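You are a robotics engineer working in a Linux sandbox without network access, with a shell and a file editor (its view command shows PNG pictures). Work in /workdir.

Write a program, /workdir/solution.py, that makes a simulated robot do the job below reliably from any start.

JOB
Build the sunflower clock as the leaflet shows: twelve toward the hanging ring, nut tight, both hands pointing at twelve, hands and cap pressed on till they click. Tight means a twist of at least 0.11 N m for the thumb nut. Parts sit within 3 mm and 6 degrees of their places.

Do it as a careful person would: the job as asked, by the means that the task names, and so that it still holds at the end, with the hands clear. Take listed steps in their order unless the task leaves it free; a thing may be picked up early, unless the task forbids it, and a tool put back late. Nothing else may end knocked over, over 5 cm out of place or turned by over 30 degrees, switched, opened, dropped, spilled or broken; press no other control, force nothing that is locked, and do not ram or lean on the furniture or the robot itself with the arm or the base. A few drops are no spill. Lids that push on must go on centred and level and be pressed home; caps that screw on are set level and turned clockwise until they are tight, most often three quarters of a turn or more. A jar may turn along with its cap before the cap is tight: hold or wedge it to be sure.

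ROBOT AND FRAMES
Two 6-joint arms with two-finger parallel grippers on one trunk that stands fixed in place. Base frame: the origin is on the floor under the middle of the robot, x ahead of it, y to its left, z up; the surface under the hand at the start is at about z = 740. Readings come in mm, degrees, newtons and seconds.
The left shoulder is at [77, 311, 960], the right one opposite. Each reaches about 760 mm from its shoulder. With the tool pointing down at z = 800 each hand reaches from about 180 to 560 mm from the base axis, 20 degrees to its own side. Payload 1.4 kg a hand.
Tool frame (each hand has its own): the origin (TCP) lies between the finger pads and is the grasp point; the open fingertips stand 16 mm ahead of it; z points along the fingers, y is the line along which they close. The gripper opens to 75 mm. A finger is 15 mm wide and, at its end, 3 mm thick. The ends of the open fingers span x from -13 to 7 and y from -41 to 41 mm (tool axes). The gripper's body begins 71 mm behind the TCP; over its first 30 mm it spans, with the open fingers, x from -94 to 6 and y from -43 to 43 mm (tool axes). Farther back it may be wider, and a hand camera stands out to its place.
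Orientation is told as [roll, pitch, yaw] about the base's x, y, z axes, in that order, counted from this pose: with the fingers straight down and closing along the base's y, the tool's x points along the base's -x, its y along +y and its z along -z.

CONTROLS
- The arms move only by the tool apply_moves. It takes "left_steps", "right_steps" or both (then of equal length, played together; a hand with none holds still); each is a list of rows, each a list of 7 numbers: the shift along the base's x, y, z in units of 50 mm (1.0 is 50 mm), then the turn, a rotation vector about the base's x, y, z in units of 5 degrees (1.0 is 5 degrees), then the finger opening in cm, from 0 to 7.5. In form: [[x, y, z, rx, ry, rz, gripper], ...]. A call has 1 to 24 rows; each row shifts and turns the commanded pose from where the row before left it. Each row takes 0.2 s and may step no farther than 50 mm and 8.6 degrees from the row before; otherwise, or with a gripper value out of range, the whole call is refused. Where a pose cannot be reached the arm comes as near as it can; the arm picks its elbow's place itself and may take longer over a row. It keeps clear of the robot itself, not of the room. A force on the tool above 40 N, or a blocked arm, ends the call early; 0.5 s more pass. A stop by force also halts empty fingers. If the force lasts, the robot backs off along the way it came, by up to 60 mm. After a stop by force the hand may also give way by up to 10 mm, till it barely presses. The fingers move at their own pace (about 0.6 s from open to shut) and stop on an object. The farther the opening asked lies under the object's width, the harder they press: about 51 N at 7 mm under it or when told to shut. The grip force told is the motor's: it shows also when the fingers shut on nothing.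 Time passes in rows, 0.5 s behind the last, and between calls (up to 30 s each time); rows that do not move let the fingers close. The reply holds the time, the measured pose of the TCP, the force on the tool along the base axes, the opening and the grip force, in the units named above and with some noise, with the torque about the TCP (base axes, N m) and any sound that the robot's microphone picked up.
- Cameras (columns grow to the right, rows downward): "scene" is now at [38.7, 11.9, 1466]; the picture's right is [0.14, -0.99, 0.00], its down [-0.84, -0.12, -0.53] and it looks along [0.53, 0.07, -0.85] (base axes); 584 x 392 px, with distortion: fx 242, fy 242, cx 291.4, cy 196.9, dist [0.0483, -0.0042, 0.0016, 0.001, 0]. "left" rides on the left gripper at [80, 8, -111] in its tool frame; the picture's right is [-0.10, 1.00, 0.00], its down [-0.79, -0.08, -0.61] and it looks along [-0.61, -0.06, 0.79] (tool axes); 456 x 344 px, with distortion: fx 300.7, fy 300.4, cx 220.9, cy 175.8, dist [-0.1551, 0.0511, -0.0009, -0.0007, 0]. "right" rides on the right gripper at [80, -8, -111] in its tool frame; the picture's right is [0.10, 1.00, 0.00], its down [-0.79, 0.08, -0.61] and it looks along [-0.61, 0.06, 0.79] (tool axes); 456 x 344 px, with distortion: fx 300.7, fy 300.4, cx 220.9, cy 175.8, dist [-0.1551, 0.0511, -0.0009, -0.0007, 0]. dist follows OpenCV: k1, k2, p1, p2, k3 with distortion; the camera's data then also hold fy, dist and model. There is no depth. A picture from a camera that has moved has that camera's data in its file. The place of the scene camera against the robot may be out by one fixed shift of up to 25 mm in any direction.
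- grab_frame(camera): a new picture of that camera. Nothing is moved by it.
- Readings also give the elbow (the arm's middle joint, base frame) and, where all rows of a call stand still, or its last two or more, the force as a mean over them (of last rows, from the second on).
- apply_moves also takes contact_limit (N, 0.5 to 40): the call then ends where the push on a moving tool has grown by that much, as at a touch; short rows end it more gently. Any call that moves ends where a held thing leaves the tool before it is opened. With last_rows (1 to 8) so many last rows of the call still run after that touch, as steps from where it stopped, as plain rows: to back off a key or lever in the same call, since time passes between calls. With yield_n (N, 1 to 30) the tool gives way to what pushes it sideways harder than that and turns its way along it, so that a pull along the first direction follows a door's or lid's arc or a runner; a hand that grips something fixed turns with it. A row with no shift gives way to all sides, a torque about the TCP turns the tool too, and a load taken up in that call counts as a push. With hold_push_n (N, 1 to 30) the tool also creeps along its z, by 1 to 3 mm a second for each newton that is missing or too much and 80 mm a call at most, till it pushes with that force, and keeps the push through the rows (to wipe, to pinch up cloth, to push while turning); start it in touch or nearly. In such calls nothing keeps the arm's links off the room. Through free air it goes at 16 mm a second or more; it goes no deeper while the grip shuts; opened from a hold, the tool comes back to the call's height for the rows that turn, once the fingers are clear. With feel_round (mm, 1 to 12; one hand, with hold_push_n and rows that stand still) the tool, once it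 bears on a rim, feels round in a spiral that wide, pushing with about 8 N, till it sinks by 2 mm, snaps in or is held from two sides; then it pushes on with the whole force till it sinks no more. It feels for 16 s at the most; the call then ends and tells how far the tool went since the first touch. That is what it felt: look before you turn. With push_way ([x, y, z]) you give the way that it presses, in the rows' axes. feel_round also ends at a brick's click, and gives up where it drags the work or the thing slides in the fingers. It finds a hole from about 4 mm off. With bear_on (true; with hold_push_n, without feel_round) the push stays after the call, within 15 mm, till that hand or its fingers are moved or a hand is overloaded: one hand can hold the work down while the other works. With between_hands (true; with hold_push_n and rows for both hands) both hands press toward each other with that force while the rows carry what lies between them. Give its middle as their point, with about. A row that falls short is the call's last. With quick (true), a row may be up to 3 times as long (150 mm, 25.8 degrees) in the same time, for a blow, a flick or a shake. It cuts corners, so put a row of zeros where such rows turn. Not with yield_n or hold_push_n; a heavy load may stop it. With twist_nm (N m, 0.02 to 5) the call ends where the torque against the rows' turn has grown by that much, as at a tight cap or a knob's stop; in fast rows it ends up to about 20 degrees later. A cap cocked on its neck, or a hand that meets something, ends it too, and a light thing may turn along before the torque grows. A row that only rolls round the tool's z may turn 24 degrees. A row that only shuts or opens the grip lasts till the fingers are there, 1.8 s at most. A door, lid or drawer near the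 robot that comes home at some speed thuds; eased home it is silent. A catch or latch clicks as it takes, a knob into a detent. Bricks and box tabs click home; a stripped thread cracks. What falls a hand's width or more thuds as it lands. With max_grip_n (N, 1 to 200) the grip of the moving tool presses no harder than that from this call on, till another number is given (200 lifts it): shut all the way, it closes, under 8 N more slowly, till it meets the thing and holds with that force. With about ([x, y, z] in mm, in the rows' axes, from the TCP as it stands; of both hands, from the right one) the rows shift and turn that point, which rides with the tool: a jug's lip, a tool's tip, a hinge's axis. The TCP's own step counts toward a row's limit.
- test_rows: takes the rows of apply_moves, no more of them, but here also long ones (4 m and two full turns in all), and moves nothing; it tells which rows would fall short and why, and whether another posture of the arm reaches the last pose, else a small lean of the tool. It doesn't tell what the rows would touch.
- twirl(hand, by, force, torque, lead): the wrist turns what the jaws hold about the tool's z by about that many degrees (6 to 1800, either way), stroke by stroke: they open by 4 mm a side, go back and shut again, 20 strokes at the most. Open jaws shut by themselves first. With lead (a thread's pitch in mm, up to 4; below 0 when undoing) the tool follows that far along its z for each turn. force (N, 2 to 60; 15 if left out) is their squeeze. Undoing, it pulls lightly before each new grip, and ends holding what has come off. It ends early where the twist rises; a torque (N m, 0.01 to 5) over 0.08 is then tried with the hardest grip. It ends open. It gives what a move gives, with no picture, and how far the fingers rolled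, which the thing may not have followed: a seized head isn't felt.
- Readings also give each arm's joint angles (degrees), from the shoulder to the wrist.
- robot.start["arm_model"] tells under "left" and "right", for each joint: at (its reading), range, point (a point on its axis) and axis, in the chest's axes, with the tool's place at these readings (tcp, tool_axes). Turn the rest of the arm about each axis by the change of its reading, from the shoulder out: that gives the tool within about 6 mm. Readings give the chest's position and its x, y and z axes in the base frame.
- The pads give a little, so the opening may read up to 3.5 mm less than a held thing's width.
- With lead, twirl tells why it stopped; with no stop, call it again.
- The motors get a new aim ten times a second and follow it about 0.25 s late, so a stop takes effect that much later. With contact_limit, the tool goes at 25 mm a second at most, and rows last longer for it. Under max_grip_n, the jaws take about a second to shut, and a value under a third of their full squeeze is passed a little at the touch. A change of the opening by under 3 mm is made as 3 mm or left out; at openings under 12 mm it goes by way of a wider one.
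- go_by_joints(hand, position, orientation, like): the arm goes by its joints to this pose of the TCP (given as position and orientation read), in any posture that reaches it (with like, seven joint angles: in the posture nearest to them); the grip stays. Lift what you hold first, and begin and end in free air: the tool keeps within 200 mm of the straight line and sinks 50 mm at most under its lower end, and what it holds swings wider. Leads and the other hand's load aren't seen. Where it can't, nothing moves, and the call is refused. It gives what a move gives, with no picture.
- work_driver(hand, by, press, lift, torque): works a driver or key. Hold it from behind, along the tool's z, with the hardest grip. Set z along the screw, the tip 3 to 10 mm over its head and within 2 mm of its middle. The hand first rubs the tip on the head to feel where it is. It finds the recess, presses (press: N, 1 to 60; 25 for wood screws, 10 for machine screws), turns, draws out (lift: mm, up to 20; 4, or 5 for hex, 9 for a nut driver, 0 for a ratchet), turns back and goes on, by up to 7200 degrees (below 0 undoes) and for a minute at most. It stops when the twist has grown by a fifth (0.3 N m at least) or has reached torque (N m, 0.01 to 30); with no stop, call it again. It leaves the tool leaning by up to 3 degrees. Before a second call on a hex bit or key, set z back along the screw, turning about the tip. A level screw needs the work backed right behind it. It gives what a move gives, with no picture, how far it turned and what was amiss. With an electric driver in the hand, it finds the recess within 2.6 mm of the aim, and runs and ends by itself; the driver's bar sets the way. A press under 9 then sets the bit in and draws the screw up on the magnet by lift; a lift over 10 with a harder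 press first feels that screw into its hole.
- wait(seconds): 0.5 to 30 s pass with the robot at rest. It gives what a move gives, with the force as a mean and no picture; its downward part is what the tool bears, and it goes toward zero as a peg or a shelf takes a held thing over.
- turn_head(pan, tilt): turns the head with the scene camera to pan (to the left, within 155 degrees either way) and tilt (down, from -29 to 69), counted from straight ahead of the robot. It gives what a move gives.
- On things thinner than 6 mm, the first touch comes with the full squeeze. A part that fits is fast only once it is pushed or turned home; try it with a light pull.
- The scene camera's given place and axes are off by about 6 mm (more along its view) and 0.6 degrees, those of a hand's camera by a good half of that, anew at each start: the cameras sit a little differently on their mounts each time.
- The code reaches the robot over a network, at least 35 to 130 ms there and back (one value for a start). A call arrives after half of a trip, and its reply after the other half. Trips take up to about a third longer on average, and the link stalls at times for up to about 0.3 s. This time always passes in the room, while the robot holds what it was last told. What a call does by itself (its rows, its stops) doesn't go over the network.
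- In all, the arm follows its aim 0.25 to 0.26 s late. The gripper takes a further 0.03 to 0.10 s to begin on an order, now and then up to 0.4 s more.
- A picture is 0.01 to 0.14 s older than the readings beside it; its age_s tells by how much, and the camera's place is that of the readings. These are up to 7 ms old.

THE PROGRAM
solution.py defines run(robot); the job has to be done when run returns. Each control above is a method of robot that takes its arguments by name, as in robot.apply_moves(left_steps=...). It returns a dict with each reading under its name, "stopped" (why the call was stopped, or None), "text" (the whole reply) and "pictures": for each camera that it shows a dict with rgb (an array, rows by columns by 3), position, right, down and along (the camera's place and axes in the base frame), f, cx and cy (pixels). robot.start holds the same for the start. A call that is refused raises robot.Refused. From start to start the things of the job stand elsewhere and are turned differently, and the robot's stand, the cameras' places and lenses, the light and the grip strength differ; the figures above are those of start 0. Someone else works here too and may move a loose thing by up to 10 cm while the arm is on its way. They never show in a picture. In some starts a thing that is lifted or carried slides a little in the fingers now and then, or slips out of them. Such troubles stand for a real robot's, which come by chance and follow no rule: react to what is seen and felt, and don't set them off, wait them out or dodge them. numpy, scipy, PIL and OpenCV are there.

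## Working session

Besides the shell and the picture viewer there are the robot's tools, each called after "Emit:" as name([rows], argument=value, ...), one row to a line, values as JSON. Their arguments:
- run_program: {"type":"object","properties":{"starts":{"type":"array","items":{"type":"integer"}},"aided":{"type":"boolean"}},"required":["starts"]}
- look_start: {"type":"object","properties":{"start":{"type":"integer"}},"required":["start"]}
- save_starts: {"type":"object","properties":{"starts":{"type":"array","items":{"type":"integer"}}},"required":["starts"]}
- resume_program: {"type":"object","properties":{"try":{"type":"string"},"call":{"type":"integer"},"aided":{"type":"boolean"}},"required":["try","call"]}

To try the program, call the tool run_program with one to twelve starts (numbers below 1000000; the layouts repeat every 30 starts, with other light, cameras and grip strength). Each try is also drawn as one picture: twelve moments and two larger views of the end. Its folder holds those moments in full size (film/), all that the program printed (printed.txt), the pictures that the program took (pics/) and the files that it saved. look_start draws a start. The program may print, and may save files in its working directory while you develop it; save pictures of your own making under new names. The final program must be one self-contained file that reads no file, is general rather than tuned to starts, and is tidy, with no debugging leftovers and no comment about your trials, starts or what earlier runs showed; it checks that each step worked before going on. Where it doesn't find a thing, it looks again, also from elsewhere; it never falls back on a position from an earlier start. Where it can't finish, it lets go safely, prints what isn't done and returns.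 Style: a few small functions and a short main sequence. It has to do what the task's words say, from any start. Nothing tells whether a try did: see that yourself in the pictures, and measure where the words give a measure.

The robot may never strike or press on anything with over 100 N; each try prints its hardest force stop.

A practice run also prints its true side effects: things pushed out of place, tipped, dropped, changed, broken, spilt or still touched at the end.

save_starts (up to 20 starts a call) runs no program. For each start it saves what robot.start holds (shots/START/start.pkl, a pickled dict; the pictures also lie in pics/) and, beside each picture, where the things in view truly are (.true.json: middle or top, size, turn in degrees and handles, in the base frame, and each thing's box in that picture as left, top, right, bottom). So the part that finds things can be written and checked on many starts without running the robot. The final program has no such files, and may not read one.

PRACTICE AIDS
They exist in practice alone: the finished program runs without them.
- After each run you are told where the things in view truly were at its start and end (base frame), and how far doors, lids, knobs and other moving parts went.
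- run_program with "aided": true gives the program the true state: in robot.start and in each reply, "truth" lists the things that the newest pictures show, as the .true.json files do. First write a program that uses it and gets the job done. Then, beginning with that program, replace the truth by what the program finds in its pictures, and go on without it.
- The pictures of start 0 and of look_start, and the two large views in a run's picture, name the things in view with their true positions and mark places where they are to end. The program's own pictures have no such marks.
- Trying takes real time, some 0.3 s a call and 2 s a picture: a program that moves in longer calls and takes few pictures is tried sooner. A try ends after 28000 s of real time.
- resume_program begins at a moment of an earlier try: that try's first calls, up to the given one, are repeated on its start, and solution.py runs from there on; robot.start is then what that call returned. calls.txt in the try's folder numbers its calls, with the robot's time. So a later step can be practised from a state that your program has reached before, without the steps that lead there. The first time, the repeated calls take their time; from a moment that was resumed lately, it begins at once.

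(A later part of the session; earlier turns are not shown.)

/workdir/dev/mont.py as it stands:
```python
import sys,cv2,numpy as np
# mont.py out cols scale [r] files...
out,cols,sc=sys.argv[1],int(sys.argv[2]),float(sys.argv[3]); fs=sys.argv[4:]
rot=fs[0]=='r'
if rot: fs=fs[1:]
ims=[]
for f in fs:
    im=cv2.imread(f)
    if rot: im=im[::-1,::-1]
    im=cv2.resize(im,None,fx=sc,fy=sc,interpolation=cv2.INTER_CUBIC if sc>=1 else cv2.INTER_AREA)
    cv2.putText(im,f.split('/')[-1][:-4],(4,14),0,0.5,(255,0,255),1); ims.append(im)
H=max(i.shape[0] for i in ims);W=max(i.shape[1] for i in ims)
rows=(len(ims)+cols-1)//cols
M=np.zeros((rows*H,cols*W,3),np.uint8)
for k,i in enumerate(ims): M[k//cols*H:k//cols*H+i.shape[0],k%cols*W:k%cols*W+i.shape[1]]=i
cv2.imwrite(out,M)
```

```bash
cd /workdir; cat > dev/kin.py <<'E'
import numpy as np
from scipy.spatial.transform import Rotation as Rot
DOWN=np.diag([-1.,1,-1])
SIDE={'left':1,'right':-1}
def rot(axes,*a): return Rot.from_euler(axes,a if len(a)>1 else a[0],degrees=True).as_matrix()
def pose(R=np.eye(3),p=(0,0,0)):
    T=np.eye(4);T[:3,:3]=R;T[:3,3]=p;return T
def tool(p,yaw=0,pitch=0,roll=0): return pose(rot('xyz',roll,pitch,yaw)@DOWN,p)
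def reading(r,h):
    o=r[h+'_orientation']; return tool(r[h+'_position'],o[2],o[1],o[0])
FORE=np.hypot(245,60); BEND=np.degrees(np.arctan2(245,60))
def ik(h,T):
    """azimuth, shoulder, elbow, wrist pitch, wrist roll, spin"""
    w=T[:3,3]-44*T[:3,0]-166.3*T[:3,2]-[60,300*SIDE[h],960]
    az=np.degrees(np.arctan2(w[1],w[0]))
    th,ph,ps=Rot.from_matrix(rot('z',-az)@T[:3,:3]@DOWN).as_euler('YXZ',degrees=True)
    r=np.hypot(w[0],w[1])-20+74*np.sin(np.radians(th)); z=w[2]+74*np.cos(np.radians(th))
    c=(r*r+z*z-264**2-FORE**2)/(2*264*FORE)
    if abs(c)>1: return None
    b=np.arccos(c)
    sh=np.degrees(np.arctan2(r,z)-np.arctan2(FORE*np.sin(b),264+FORE*np.cos(b)))
    el=np.degrees(b)-BEND+90
    return np.array([az,sh,el,th-sh-el+180,ph,ps])
def fk(h,q,frames=False):
    T=pose(p=(60,300*SIDE[h],960)); F=[]
    for ax,a,off in (('z',q[0],(20,0,0)),('y',q[1],(0,0,264)),('y',q[2]-90,(245,0,60)),('y',q[3]-90,(0,0,-74)),('x',q[4],(0,0,0)),('z',q[5],(-44,0,-166.3))):
        F.append((T[:3,3].copy(),T[:3,'xyz'.index(ax)].copy()))
        T=T@pose(rot(ax,a))@pose(p=off)
    T=T@pose(DOWN)
    return (T,F) if frames else T
def jac(h,q):
    T,F=fk(h,q,True)
    return np.array([np.r_[np.cross(a,T[:3,3]-p)/1000,a] for p,a in F]).T
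E
cat > dev/t1.py <<'E'
import pickle
LOG=[]
def run(robot):
    st=robot.start
    cmd={h:reading(st,h) for h in SIDE}
    def go(h,T,g=7.5,tag='',speed=30,**kw):
        q0,q1=ik(h,cmd[h]),ik(h,T)
        assert q1 is not None and q1[2]>25 and q1[3]<88, q1
        d=np.linalg.norm(T[:3,3]-cmd[h][:3,3]); 
        n=int(max(d/speed,np.abs(q1-q0).max()/5))+1
        rows=[];P=cmd[h]
        dr=Rot.from_matrix(T[:3,:3]@P[:3,:3].T).as_rotvec(degrees=True); n=max(n,int(np.linalg.norm(dr)/7)+1)
        rows=[list((T[:3,3]-P[:3,3])/n/50)+list(dr/n/5)+[g]]*n
        while rows:
            r=robot.apply_moves(**{h+'_steps':rows[:24]},**kw); rows=rows[24:]
        cmd[h]=T; LOG.append((tag,h,T,r))
        return r
    def snap(c,tag):
        r0=robot.wait(seconds=0.5)
        r=robot.grab_frame(camera=c); LOG.append(('snap',tag,r0,r)); return r
    h='left'
    B=tool([450,105,900],-30,-10)
    go(h,B,tag='base')
    for k in range(3): LOG.append(('wait',h,B,robot.wait(seconds=1)))
    qb=ik(h,B)
    for j in range(6):
        s=[0.25,0.25,0.25,0.6,0.6,0.6][j]
        for k in list(range(1,7))+list(range(5,-7,-1))+list(range(-5,1)):
            q=qb.copy();q[j]+=s*k
            go(h,fk(h,q),tag=f'j{j}')
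    for k in range(3): LOG.append(('wait',h,B,robot.wait(seconds=3)))
    for T in [tool([500,130,900],-30,-10),tool([520,130,860],-30,-15),tool([540,180,850],-70,-10),tool([500,70,860],20,-10),tool([530,200,870],-110,0),tool([510,125,930],-20,0),tool([470,140,820],-20,-35)]:
        go(h,T,tag='view'); snap(h,'back')
    go(h,tool([480,300,900],0,-10))
    for T in [tool([500,329,820],0,-10),tool([510,345,790],-90,-5),tool([510,310,790],90,-5),tool([490,459,785],0,-10),tool([490,459,785],60,-30),tool([318,311,785],0,0),tool([318,311,775],0,-30)]:
        go(h,T,tag='view'); snap(h,'small')
    go(h,tool([300,400,900],0,0))
    for g in (4.5,1.8,0):
        go(h,tool([300,400,900],0,0),g=g);robot.wait(seconds=1); snap(h,'fing')
    h='right'
    for T in [tool([400,-250,900],0,0),tool([590,-140,830],20,-25),tool([615,-140,800],20,-30),tool([600,-150,820],70,-20),tool([570,-255,790],0,-15),tool([570,-255,790],-70,-15),tool([460,-230,790],0,0),tool([460,-230,780],80,-30)]:
        go(h,T,tag='view'); snap(h,'small')
    go(h,tool([400,-250,900],0,0))
    pickle.dump(LOG,open('log.pkl','wb'))
E
cat dev/kin.py dev/t1.py > solution.py
cat > /tmp/chk.py <<'E'
import sys;sys.path.insert(0,'/workdir/dev')
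from kin import *
import pickle,re
d=pickle.load(open('shots/9/start.pkl','rb'))
for h in SIDE:
    q=ik(h,reading(d,h));print(q.round(2),d[h+'_joint angles'],np.abs(fk(h,q)-reading(d,h)).max())
src=open('dev/t1.py').read()
a,b=src.split("h='right'")
for h,s in(('left',a),('right',b)):
  for m in re.findall(r"tool\(\[.*?\).*?",s):
    q=ik(h,eval(m)); print(m,None if q is None else q.round(0))
E
python3 /tmp/chk.py
```

```text
[ 33.36   5.03  94.91  80.21   0.69 -32.77] [-33.3, 5.1, 0.0, 94.9, 80.2, 90.7, -32.8] 1.1368683772161603e-13
[-3.270e+01  5.350e+00  9.186e+01  8.302e+01 -2.000e-02  3.200e+01] [-32.7, 5.4, 0.0, 91.8, 83.0, 90.1, -32.0] 5.684341886080802e-14
tool([450,105,900],-30,-10) [-27.  39.  69.  62.  -1.  -3.]
tool([500,130,900],-30,-10) [-21.  50.  51.  69.  -1.  -8.]
tool([520,130,860],-30,-15) [-20.  49.  61.  55.  -3.  -9.]
tool([540,180,850],-70,-10) [-15.  58.  47.  69.  -8. -54.]
tool([500,70,860],20,-10) [-26.  59.  44.  71.   7.  46.]
tool([530,200,870],-110,0) [-17.  51.  57.  73.   0. -93.]
tool([510,125,930],-20,0) None
tool([470,140,820],-20,-35) [-22.  27. 115.   4.   1.   1.]
tool([480,300,900],0,-10) [ 0. 35. 76. 59.  0.  0.]
tool([500,329,820],0,-10) [ 4. 44. 79. 47. -1. -4.]
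tool([510,345,790],-90,-5) [  2.  49.  78.  53.  -5. -92.]
tool([510,310,790],90,-5) [ 5. 49. 78. 53.  5. 85.]
tool([490,459,785],0,-10) [ 20.  51.  75.  45.  -3. -19.]
tool([490,459,785],60,-30) [16. 40. 99. 19. 20. 40.]
tool([318,311,785],0,0) [  2.  23. 126.  31.   0.  -2.]
tool([318,311,775],0,-30) [  3.   6. 157. -13.  -1.  -3.]
tool([300,400,900],0,0) [ 19.   9. 113.  58.   0. -19.]
tool([300,400,900],0,0) [ 19.   9. 113.  58.   0. -19.]
tool([400,-250,900],0,0) [ 7. 27. 89. 64.  0. -7.]
tool([590,-140,830],20,-25) [17. 57. 55. 43.  1.  3.]
tool([615,-140,800],20,-30) [16. 61. 56. 33.  2.  4.]
tool([600,-150,820],70,-20) None
tool([570,-255,790],0,-15) [ 5. 60. 58. 47. -1. -5.]
tool([570,-255,790],-70,-15) [  5.  64.  49.  63. -14. -75.]
tool([460,-230,790],0,0) [ 9. 49. 79. 52.  0. -9.]
tool([460,-230,780],80,-30) [  4.  37. 103.  32.  29.  74.]
tool([400,-250,900],0,0) [ 7. 27. 89. 64.  0. -7.]
```

```bash
cd /workdir; sed -i 's/tool(\[510,125,930\],-20,0)/tool([490,125,930],-20,-10)/; s/tool(\[600,-150,820\],70,-20)/tool([565,-170,820],70,-25)/; s/tool(\[318,311,775\],0,-30)/tool([330,311,785],0,-20)/' dev/t1.py; python3 /tmp/chk.py | grep -E "None|565"; cat dev/kin.py dev/t1.py > solution.py
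```

```text
tool([565,-170,820],70,-25) [12. 56. 58. 52. 21. 56.]
```

Emit:
run_program(starts=[9], aided=true)

```text
start 9: the program ran to its end; ended at 253 s after 234 calls; force stops 0; side effects: none; picture: runs/005_start9/film.png
truly, at the start (base frame, mm): clock back middle [567.0, 105.0, 794.0], turned -90.0 degrees; wooden petal middle [420.0, 345.0, 754.0], turned 95.0 degrees; wooden petal middle [510.0, 329.0, 754.0], turned 90.0 degrees; wooden petal middle [585.0, 329.0, 754.0], turned 90.0 degrees; wooden petal middle [660.0, 329.0, 754.0], turned 90.0 degrees; wooden petal middle [353.0, 23.0, 750.0], turned 132.0 degrees; wooden petal middle [449.0, -129.0, 754.0], turned -130.0 degrees; wooden petal middle [578.0, 533.0, 753.0], turned -61.0 degrees; wooden petal middle [694.0, 476.0, 754.0], turned 153.0 degrees; seed face middle [630.0, -135.0, 758.0], turned -90.0 degrees; thumb nut middle [495.0, 459.0, 753.0], turned 72.0 degrees; hour hand middle [461.0, -230.0, 753.0], turned -90.0 degrees; minute hand middle [581.0, -255.0, 753.0], turned -90.0 degrees; end cap middle [318.0, 311.0, 746.0], turned 141.0 degrees; coffee bean beaker middle [340.0, -650.0, 920.0], turned 90.0 degrees; sponge middle [485.0, -555.0, 896.0]
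truly, at the end (base frame, mm): clock back middle [567.0, 105.0, 794.0], turned -90.0 degrees; wooden petal middle [420.0, 345.0, 754.0], turned 95.0 degrees; wooden petal middle [510.0, 329.0, 754.0], turned 90.0 degrees; wooden petal middle [585.0, 329.0, 754.0], turned 90.0 degrees; wooden petal middle [660.0, 329.0, 754.0], turned 90.0 degrees; wooden petal middle [353.0, 23.0, 750.0], turned 132.0 degrees; wooden petal middle [449.0, -129.0, 754.0], turned -130.0 degrees; wooden petal middle [578.0, 533.0, 753.0], turned -61.0 degrees; wooden petal middle [694.0, 476.0, 754.0], turned 153.0 degrees; seed face middle [630.0, -135.0, 758.0], turned -90.0 degrees; thumb nut middle [495.0, 459.0, 753.0], turned 72.0 degrees; hour hand middle [461.0, -230.0, 753.0], turned -90.0 degrees; minute hand middle [581.0, -255.0, 753.0], turned -90.0 degrees; end cap middle [318.0, 311.0, 746.0], turned 141.0 degrees; sponge middle [485.0, -555.0, 896.0]; sunflower clock parts board middle [555.0, 105.0, 744.0], turned -90.0 degrees
```

```bash
cd /workdir; cat > dev/an1.py <<'E'
import sys;sys.path.insert(0,'/workdir/dev')
from kin import *
import pickle
np.set_printoptions(precision=2,suppress=True,linewidth=170)
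L=pickle.load(open(sys.argv[1]+'/log.pkl','rb'))
E=[];TA=[];rows={}
for tag,h,T,r in L:
    if tag=='snap': continue
    qc=ik(h,T);q=ik(h,reading(r,h)); tau=jac(h,q).T@np.r_[r[h+'_wrist_force'],r[h+'_ft_torque']]
    if tag in('base','wait','view'): print(tag,h[0],r['t'],(q-qc),tau,(reading(r,h)-T)[:3,3])
    if tag[0]=='j': rows.setdefault(int(tag[1]),[]).append((qc,q,tau))
    E.append(q-qc);TA.append(tau)
for j,v in rows.items():
    v=np.array(v);print('joint',j);print(' cmd',v[:,0,j]-v[-1,0,j]);print(' q  ',v[:,1,j]-v[-1,0,j]);print(' tau',v[:,2,j])
E=np.array(E);TA=np.array(TA)
for j in range(6):
    p=np.polyfit(E[:,j],TA[:,j],1);print(j,p,'kp',p[0]*57.3,np.std(TA[:,j]-np.polyval(p,E[:,j])))
E
python3 dev/an1.py runs/005_start9
```

```text
base l 3.4 [ 0.3  -1.16  0.82  0.67 -0.48 -0.59] [-0.    1.26  2.52  1.9   0.07 -0.02] [-4.3  3.6  4.8]
wait l 4.9 [ 0.22 -1.08  0.62  0.69 -0.46 -0.42] [-0.01  0.88  2.15  1.72 -0.02 -0.07] [-3.9  2.7  5.1]
wait l 6.5 [ 0.22 -1.16  0.75  0.54 -0.47 -0.41] [ 0.32  0.79  2.1   1.74  0.13 -0.07] [-3.8  2.6  5.1]
wait l 8.1 [ 0.21 -1.12  0.67  0.58 -0.46 -0.41] [-0.21  1.    2.13  1.63 -0.06 -0.01] [-3.7  2.5  5.2]
wait l 125.6 [-0.13  0.07 -0.26 -0.08 -0.52 -0.56] [-0.41 -0.29 -0.37 -0.2  -0.17 -0.02] [ 0.4 -2.5  0.6]
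wait l 129.2 [-0.12  0.06 -0.24 -0.09 -0.52 -0.57] [ 0.07  0.13  0.05 -0.05  0.02 -0.06] [ 0.4 -2.4  0.6]
wait l 132.8 [-0.12  0.04 -0.18 -0.13 -0.52 -0.57] [ 0.13 -0.34 -0.42 -0.22 -0.   -0.04] [ 0.3 -2.4  0.5]
view l 134.1 [-0.31 -1.84  1.49 -1.71  0.29  0.95] [-0.01  1.2   2.56  2.28 -0.05  0.16] [ 1.9 -3.4  8. ]
view l 136.5 [-0.31 -1.09 -0.81  2.29  0.75  0.67] [-0.31 -1.59 -1.28 -0.44 -0.07  0.04] [-4.3  0.6 12. ]
view l 140.1 [-0.43 -1.88  1.56 -1.37  0.78  1.94] [-0.01  1.37  2.8   2.58 -0.02  0.44] [ 0.7 -2.6  8.9]
view l 146.2 [ 0.47 -1.64  1.01 -0.99 -1.07 -1.84] [-0.26  0.86  1.87  1.82 -0.09 -0.27] [2.5 0.9 9.4]
view l 154.2 [-0.45  2.14 -1.23  0.79  0.23  1.86] [-0.34 -1.44 -2.9  -2.49  0.04 -0.39] [ -3.2  -2.2 -11.5]
view l 159.7 [ 0.5   2.83 -1.87  1.44 -0.75 -1.97] [ 0.21  0.38 -0.37 -0.77  0.05 -0.07] [  0.2   3.6 -13.8]
view l 164.4 [ 0.07  1.57 -1.35  3.46 -0.67  0.08] [ 0.11  0.12 -1.49 -1.01 -0.02  0.03] [ -8.6   1.8 -10.2]Traceback (most recent call last):
  File "/workdir/dev/an1.py", line 11, in <module>
    if tag[0]=='j': rows.setdefault(int(tag[1]),[]).append((qc,q,tau))
       ~~~^^^
IndexError: string index out of range
```

```bash
cd /workdir; sed -i "s/tag\[0\]=='j'/tag[:1]=='j'/" dev/an1.py; python3 dev/an1.py runs/005_start9 | tail -n +15
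```

```text
view l 169.8 [-0.27 -1.58 -0.75  2.4   0.62  0.66] [-0.04 -1.   -0.46  0.17  0.04  0.08] [-2.3 -0.9 14.8]
view l 175.1 [ 0.32 -1.26 -1.76  0.25  0.19  2.  ] [ 0.19 -0.5   0.13  0.35  0.1   0.08] [11.   3.6 17. ]
view l 184.7 [-0.32  2.29 -1.98  0.91 -0.65 -1.89] [ 0.03 -0.42 -2.25 -1.99 -0.05  0.3 ] [-0.2 -4.3 -8.9]
view l 190.7 [-0.45 -0.22  0.61  1.3   0.91  1.94] [-0.43  0.83  1.32  0.89 -0.17  0.14] [-7.7 -5.2 -0.6]
view l 195.0 [ 0.41  1.7  -1.38  2.2  -1.14 -1.4 ] [-0.19 -0.24 -1.99 -1.45 -0.2   0.16] [-5.9 -1.  -9.2]
view l 198.7 [ 0.29  0.91 -1.03  0.1   1.    1.41] [ 0.25  0.11 -1.09 -1.06  0.21  0.  ] [ 4.1  3.3 -1.3]
view l 201.6 [-0.03  0.46 -1.54  3.86  0.77  0.46] [-0.05 -0.39 -1.65 -1.   -0.    0.05] [-6.1  1.5  1. ]
view r 219.3 [-0.15 -0.97  1.47  0.78  0.24  1.15] [ 0.15  0.91  2.11  1.41 -0.01  0.09] [-9.7 -2.3  0.9]
view r 222.7 [-0.3  -1.36  1.23  1.41 -0.61 -1.43] [-0.41  1.4   2.71  2.31 -0.11 -0.08] [-7.3 -5.9  4.5]
view r 225.0 [ 0.29 -1.46 -0.8   1.92 -0.78 -1.04] [ 0.03 -0.83 -0.66 -0.26 -0.05 -0.07] [-0.3  1.4 16. ]
view r 228.9 [ 0.49  2.2   1.35 -1.7  -1.16 -2.21] [ 0.37  1.38  0.9   0.18  0.01 -0.06] [ -7.4   0.4 -25.2]
view r 233.3 [ 0.47 -1.46  0.95 -1.35  0.97  1.8 ] [-0.72  1.12  2.84  2.47 -0.2   0.16] [4.3 6.1 8.7]
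view r 237.8 [ 0.37 -1.13  0.62 -0.99  0.96  1.74] [0.44 2.04 3.45 2.95 0.21 0.55] [2.6 6.1 7.1]
view r 242.3 [-0.09  2.15 -0.59  0.34 -0.84 -2.3 ] [-0.31 -0.44 -2.28 -1.98 -0.19 -0.09] [ -3.9  -2.  -12.4]
view r 247.6 [ 0.67  1.66 -0.5  -0.82 -1.33 -2.7 ] [ 0.27 -0.02 -1.75 -1.42  0.01  0.2 ] [-1.   1.3 -9.9]
joint 0
 cmd [ 0.25  0.5   0.75  1.    1.25  1.5   1.25  1.    0.75  0.5   0.25  0.   -0.25 -0.5  -0.75 -1.   -1.25 -1.5  -1.25 -1.   -0.75 -0.5  -0.25  0.  ]
 q   [ 0.29  0.43  0.45  0.48  0.71  0.91  0.9   0.84  0.73  0.6   0.57  0.4   0.16 -0.08 -0.32 -0.62 -0.82 -1.21 -1.21 -1.05 -0.95 -0.9  -0.87 -0.61]
 tau [-0.11 -0.09 -0.3  -0.09 -0.28  0.13 -0.06 -0.55  0.1  -0.11  0.34  0.21 -0.16  0.13  0.3  -0.02  0.31 -0.03 -0.01  0.13 -0.09 -0.09 -0.12 -0.2 ]
joint 1
 cmd [ 0.25  0.5   0.75  1.    1.25  1.5   1.25  1.    0.75  0.5   0.25  0.   -0.25 -0.5  -0.75 -1.   -1.25 -1.5  -1.25 -1.   -0.75 -0.5  -0.25  0.  ]
 q   [-0.91 -0.87 -0.73 -0.05  0.1   0.1   0.11  0.14  0.12  0.14  0.05  0.05  0.07  0.07 -0.05 -0.05 -0.02 -0.03 -0.01 -0.1  -0.08  0.03  0.03  0.03]
 tau [ 0.18  0.65  0.37  1.05 -0.17 -0.02  0.21  0.26  0.42  0.86 -0.08  0.93  0.19  0.75  0.37 -0.18  0.51  0.97  0.47  0.06 -0.22  0.4   0.51  0.51]
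joint 2
 cmd [ 0.25  0.5   0.75  1.    1.25  1.5   1.25  1.    0.75  0.5   0.25  0.   -0.25 -0.5  -0.75 -1.   -1.25 -1.5  -1.25 -1.   -0.75 -0.5  -0.25  0.  ]
 q   [-0.1  -0.06 -0.04  0.05  0.2   0.28  0.12  0.26  0.1   0.24  0.23  0.04  0.   -0.08 -0.13 -0.22 -0.32 -0.79 -0.81 -0.83 -0.77 -0.81 -0.51 -0.47]
 tau [-1.33 -0.25 -0.55 -0.45 -1.3  -1.24 -0.2  -0.24  0.73  0.18  1.14  1.46  1.05  0.83  1.38  0.88  1.85  0.93 -0.02  1.15  1.27 -0.07 -1.52  0.4 ]
joint 3
 cmd [ 0.6  1.2  1.8  2.4  3.   3.6  3.   2.4  1.8  1.2  0.6  0.  -0.6 -1.2 -1.8 -2.4 -3.  -3.6 -3.  -2.4 -1.8 -1.2 -0.6  0. ]
 q   [ 0.54  0.95  1.39  1.61  2.43  2.76  2.91  2.91  2.76  2.77  2.09  1.32  0.92  0.15 -0.2  -1.18 -1.49 -2.46 -2.53 -2.45 -2.46 -2.21 -1.38 -0.74]
 tau [ 0.22  0.63  0.35 -0.   -0.06 -0.64 -0.8   0.39  0.35  0.43  0.5  -0.08  0.21 -0.05  0.13 -0.5   0.   -0.05 -1.32 -0.51 -0.37 -0.58 -0.21 -0.43]
joint 4
 cmd [ 0.6  1.2  1.8  2.4  3.   3.6  3.   2.4  1.8  1.2  0.6  0.  -0.6 -1.2 -1.8 -2.4 -3.  -3.6 -3.  -2.4 -1.8 -1.2 -0.6  0. ]
 q   [-0.18  0.55  0.74  1.35  2.25  2.66  2.87  2.77  2.46  2.17  1.46  0.76  0.14 -0.13 -0.84 -1.55 -2.16 -2.75 -2.85 -2.75 -2.55 -2.34 -1.45 -0.64]
 tau [-0.08 -0.27 -0.03  0.    0.08 -0.07 -0.08 -0.2   0.08  0.16  0.1   0.15  0.03  0.02  0.14 -0.15  0.12  0.02  0.01 -0.06 -0.15 -0.08 -0.1  -0.08]
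joint 5
 cmd [ 0.6  1.2  1.8  2.4  3.   3.6  3.   2.4  1.8  1.2  0.6  0.  -0.6 -1.2 -1.8 -2.4 -3.  -3.6 -3.  -2.4 -1.8 -1.2 -0.6  0. ]
 q   [ 0.02  0.45  0.89  1.65  2.31  3.01  3.06  3.06  2.42  1.84  1.34  0.74  0.05 -0.44 -1.02 -1.71 -2.21 -2.76 -2.91 -2.83 -2.49 -1.77 -1.21 -0.7 ]
 tau [-0.08 -0.09 -0.03 -0.01  0.   -0.08  0.01  0.03  0.1   0.11  0.08  0.04  0.05  0.03  0.03  0.03  0.04  0.01 -0.01 -0.01 -0.03 -0.08 -0.04 -0.1 ]
0 [ 0.24 -0.03] kp 13.660707352034754 0.22528798535892414
1 [-0.16  0.11] kp -9.245081136955465 0.5310059224204982
2 [1.41 0.56] kp 80.92636537041736 0.7774562858331125
3 [-0.12  0.36] kp -6.819165403425385 0.8718458468396073
4 [ 0.06 -0.03] kp 3.155178373878236 0.09768368380259151
5 [0.05 0.01] kp 2.8095239027509655 0.0811922439025412
```

```bash
cd /workdir/runs/005_start9/pics; ls *.png | tr '\n' ' '; F=($(ls *_left.png)); python3 ../../../dev/mont.py /tmp/a.png 4 1 r ${F[@]:1:17}; F=($(ls *_right.png)); python3 ../../../dev/mont.py /tmp/b.png 4 1 r ${F[@]:1:8}
```

```text
000_left.png 000_right.png 000_scene.png 177_left.png 180_left.png 184_left.png 187_left.png 192_left.png 195_left.png 199_left.png 204_left.png 207_left.png 212_left.png 216_left.png 219_left.png 222_left.png 226_left.png 231_left.png 235_left.png 240_left.png 243_right.png 246_right.png 250_right.png 253_right.png 256_right.png 260_right.png 263_right.png 266_right.png 
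```

View /tmp/a.png

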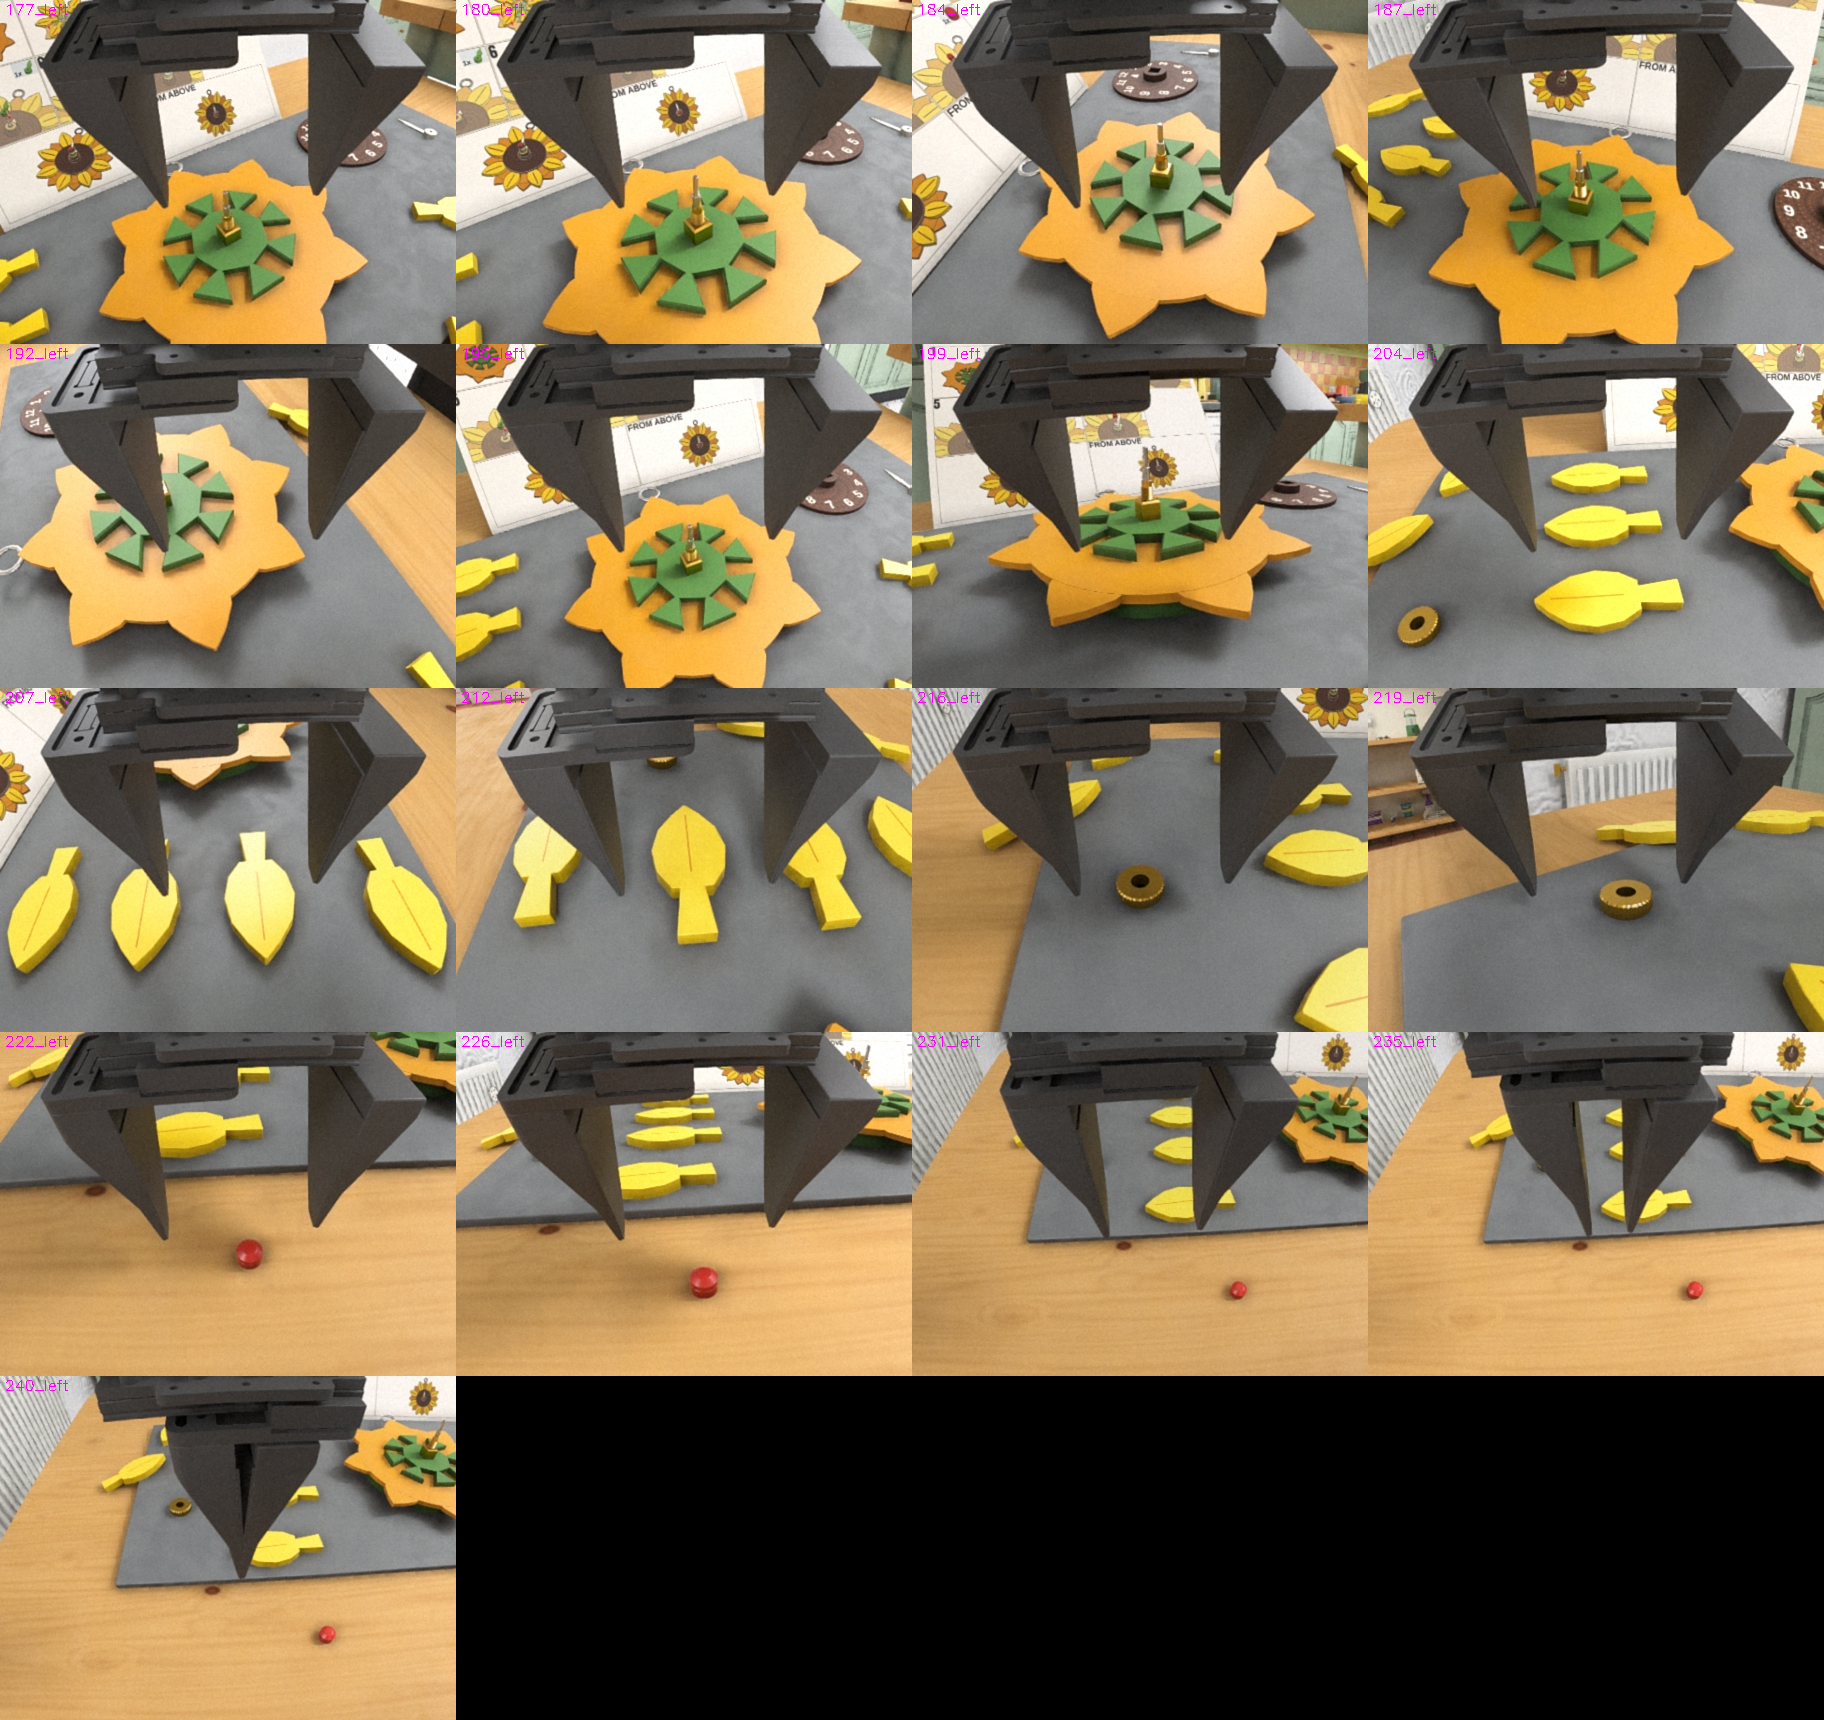

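View /tmp/b.png

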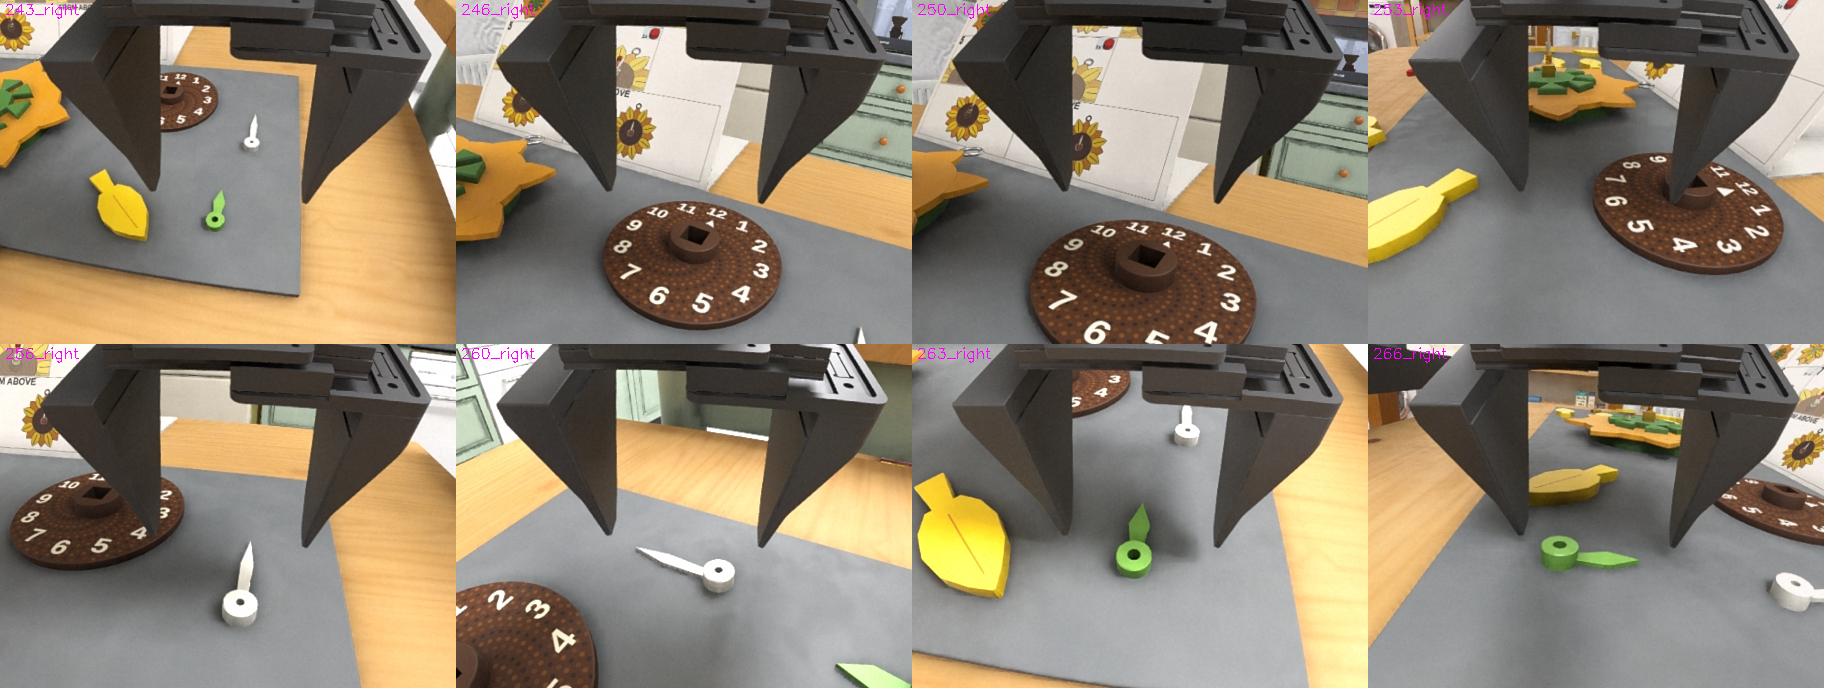

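```bash
cd /workdir
cat > dev/crop.py <<'E'
import sys,cv2,numpy as np
# crop.py out cols size  file:cx:cy:half ...   (coordinates in the 180-rotated picture)
out,cols,S=sys.argv[1],int(sys.argv[2]),int(sys.argv[3]); ims=[]
for a in sys.argv[4:]:
    f,x,y,h=a.split(':');x,y,h=int(x),int(y),int(h)
    im=cv2.imread(f)
    if 'scene' not in f: im=im[::-1,::-1]
    im=cv2.copyMakeBorder(im,h,h,h,h,0)[y:y+2*h,x:x+2*h]
    im=cv2.resize(im,(S,S),interpolation=cv2.INTER_CUBIC);cv2.putText(im,f.split('/')[-1][:-4],(4,14),0,0.5,(255,0,255),1);ims.append(im)
while len(ims)%cols: ims.append(ims[0]*0)
cv2.imwrite(out,np.vstack([np.hstack(ims[i:i+cols]) for i in range(0,len(ims),cols)]))
E
A=runs/004_start9/pics; B=runs/005_start9/pics; python3 dev/crop.py /tmp/a.png 4 440 $A/020_left.png:288:118:55 $A/018_left.png:325:215:50 $A/016_left.png:330:220:70 $B/212_left.png:235:187:75 $B/219_left.png:258:210:35 $B/226_left.png:248:250:25 $B/250_right.png:234:265:40 $B/263_right.png:224:200:42 $B/266_right.png:218:212:52 $B/256_right.png:242:240:48 $B/240_left.png:243:170:40 $B/231_left.png:240:170:60
```

```text
(no output)
```

View /tmp/a.png

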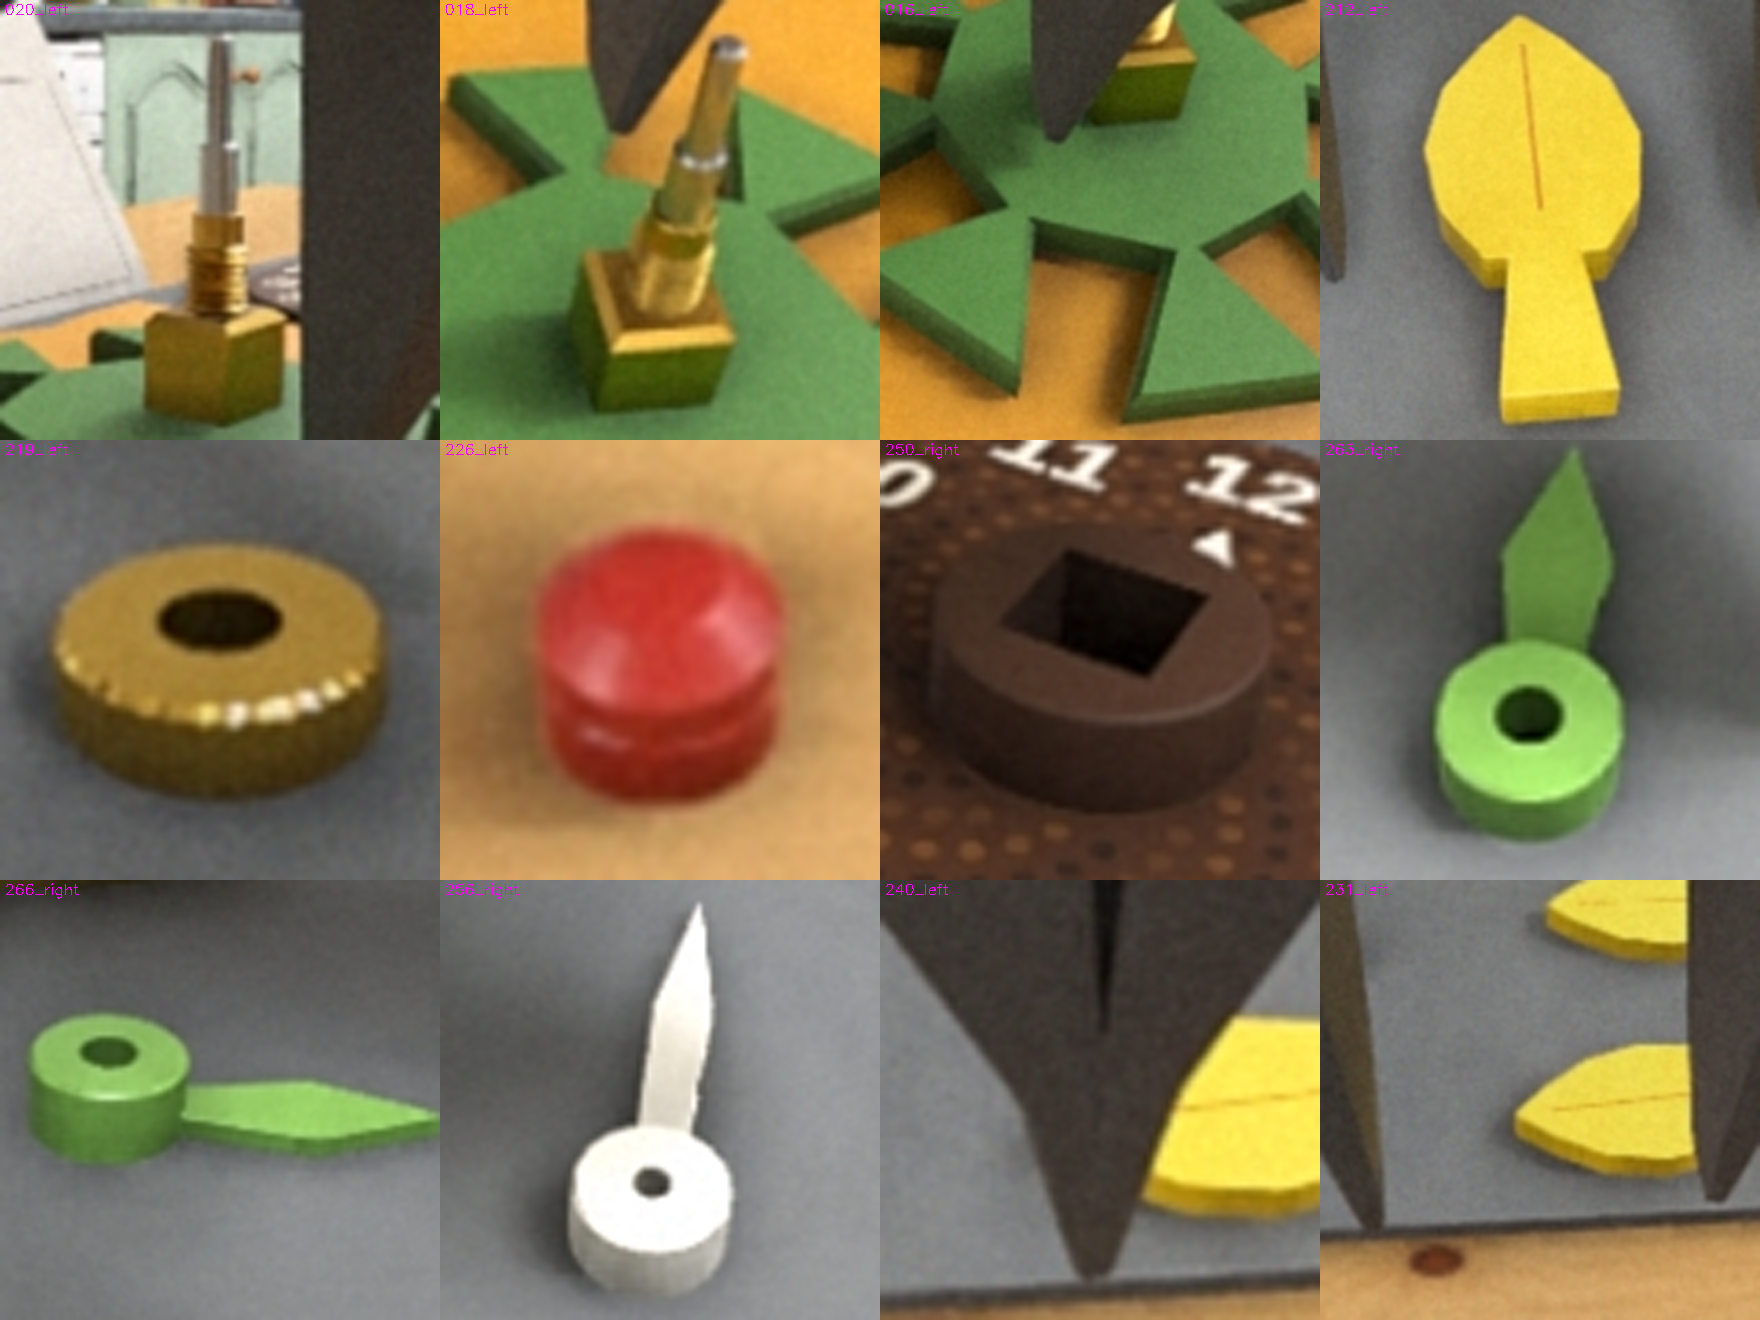

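```bash
cd /workdir; python3 dev/mont.py /tmp/a.png 8 0.5 r shots/{0..23}/pics/000_left.png shots/{0..23}/pics/000_right.png; cat > /tmp/c.py <<'E'
import json,pickle,numpy as np,cv2
np.set_printoptions(precision=2,suppress=True,linewidth=170)
def hsv(c): return cv2.cvtColor(np.float32(c).reshape(1,1,3)/255,cv2.COLOR_RGB2HSV)[0,0]
for cam in('scene','left','right'):
  out={}
  for s in range(30):
    d=pickle.load(open(f'shots/{s}/start.pkl','rb'));im=d['pictures'][cam]['rgb'];H=cv2.cvtColor(np.float32(im)/255,cv2.COLOR_RGB2HSV)
    th=json.load(open(f'shots/{s}/pics/000_{cam}.true.json'))['things']
    for t in th:
        if 'box' not in t: continue
        l,tp,r,b=t['box']; l=max(l,0);tp=max(tp,0);c=im[tp:b+1,l:r+1].reshape(-1,3);h=H[tp:b+1,l:r+1].reshape(-1,3)
        n=t['name']
        sel={'wooden petal':(h[:,1]>.6)&(h[:,0]>44)&(h[:,0]<70),'clock back':(h[:,1]>.55)&(h[:,0]<46)&(h[:,2]>.4),'sunflower clock parts board':(h[:,1]<.25)&(h[:,2]>.33)&(h[:,2]<.7),'end cap':((h[:,0]<12)|(h[:,0]>340))&(h[:,1]>.5),'seed face':(h[:,0]<35)&(h[:,1]>.3)&(h[:,2]<.55),'thumb nut':(h[:,1]>.45)&(h[:,0]>25)&(h[:,0]<60),'hour hand':(h[:,0]>70)&(h[:,0]<140)&(h[:,1]>.3),'minute hand':h[:,2]>.7}.get(n)
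        if sel is not None and sel.sum()>3:
            v=hsv(np.median(c[sel],0)); 
            if n=='end cap': v[0]=(v[0]+180)%360-180
            if 'board' in n: m=np.median(c[sel],0); v=np.array([m[0]/m[1],m[2]/m[1],m[1]/255])
            out.setdefault(n,[]).append(v)
  for n,v in out.items(): print(cam,n,len(v),*np.percentile(v,[0,10,50,90,100],axis=0).T)
E
python3 /tmp/c.py
```

```text
scene clock back 30 [35.13 35.33 37.15 39.46 43.2 ] [0.74 0.78 0.79 0.81 0.85] [0.56 0.63 0.73 0.88 0.93]
scene wooden petal 240 [45.43 46.45 49.35 52.82 61.27] [0.61 0.72 0.82 0.85 0.92] [0.27 0.69 0.84 0.98 1.  ]
scene seed face 30 [19.5  20.41 22.   26.   27.39] [0.32 0.39 0.45 0.5  0.61] [0.2  0.24 0.29 0.36 0.4 ]
scene thumb nut 30 [36.22 37.9  40.8  44.88 49.09] [0.54 0.56 0.59 0.63 0.64] [0.39 0.42 0.48 0.55 0.63]
scene hour hand 27 [ 80.73  88.82  95.17 103.36 118.21] [0.35 0.37 0.4  0.43 0.46] [0.35 0.47 0.58 0.73 0.81]
scene end cap 29 [-1.26  1.65  4.19  9.58 11.45] [0.55 0.56 0.64 0.72 0.8 ] [0.44 0.45 0.56 0.67 0.75]
scene sunflower clock parts board 21 [0.85 0.92 0.98 1.04 1.04] [0.84 0.96 0.99 1.03 1.1 ] [0.35 0.36 0.39 0.46 0.55]
scene minute hand 8 [ 37.3   40.94  62.5  185.37 190.91] [0.01 0.01 0.05 0.1  0.13] [0.75 0.8  0.89 0.99 1.  ]
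left clock back 30 [33.04 35.9  37.48 38.93 40.15] [0.62 0.64 0.67 0.73 0.75] [0.74 0.79 0.91 0.98 1.  ]
left wooden petal 174 [45.22 46.96 52.12 55.69 59.62] [0.61 0.64 0.72 0.78 0.84] [0.5  0.68 0.91 1.   1.  ]
left thumb nut 30 [37.3  38.51 40.95 43.03 44.79] [0.66 0.67 0.7  0.72 0.75] [0.4  0.45 0.54 0.6  0.68]
left end cap 27 [0.54 2.31 4.2  5.8  9.03] [0.64 0.66 0.68 0.73 0.76] [0.55 0.61 0.72 0.8  0.87]
left sunflower clock parts board 21 [0.91 0.93 0.97 1.02 1.03] [0.94 0.97 1.01 1.04 1.08] [0.41 0.41 0.49 0.53 0.57]
left seed face 11 [16.87 18.95 27.   33.75 34.62] [0.32 0.33 0.36 0.45 0.46] [0.21 0.24 0.39 0.46 0.46]
right clock back 29 [34.33 35.37 37.25 41.35 43.5 ] [0.72 0.76 0.79 0.81 0.85] [0.69 0.74 0.85 0.97 1.  ]
right wooden petal 114 [44.44 46.57 50.72 56.25 60.  ] [0.62 0.66 0.74 0.83 0.93] [0.56 0.72 0.92 1.   1.  ]
right seed face 28 [18.95 20.42 22.41 24.   24.88] [0.35 0.45 0.51 0.55 0.64] [0.29 0.32 0.36 0.44 0.5 ]
right hour hand 27 [ 71.72  86.68  92.05 100.05 105.52] [0.33 0.41 0.46 0.48 0.5 ] [0.41 0.52 0.71 0.79 0.99]
right minute hand 9 [  0.    20.    50.   145.12 197.59] [0.   0.01 0.02 0.09 0.12] [0.87 0.87 0.93 0.98 1.  ]
right sunflower clock parts board 21 [0.88 0.91 0.98 1.03 1.12] [0.9  0.97 0.99 1.04 1.08] [0.4  0.44 0.47 0.56 0.6 ]
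```

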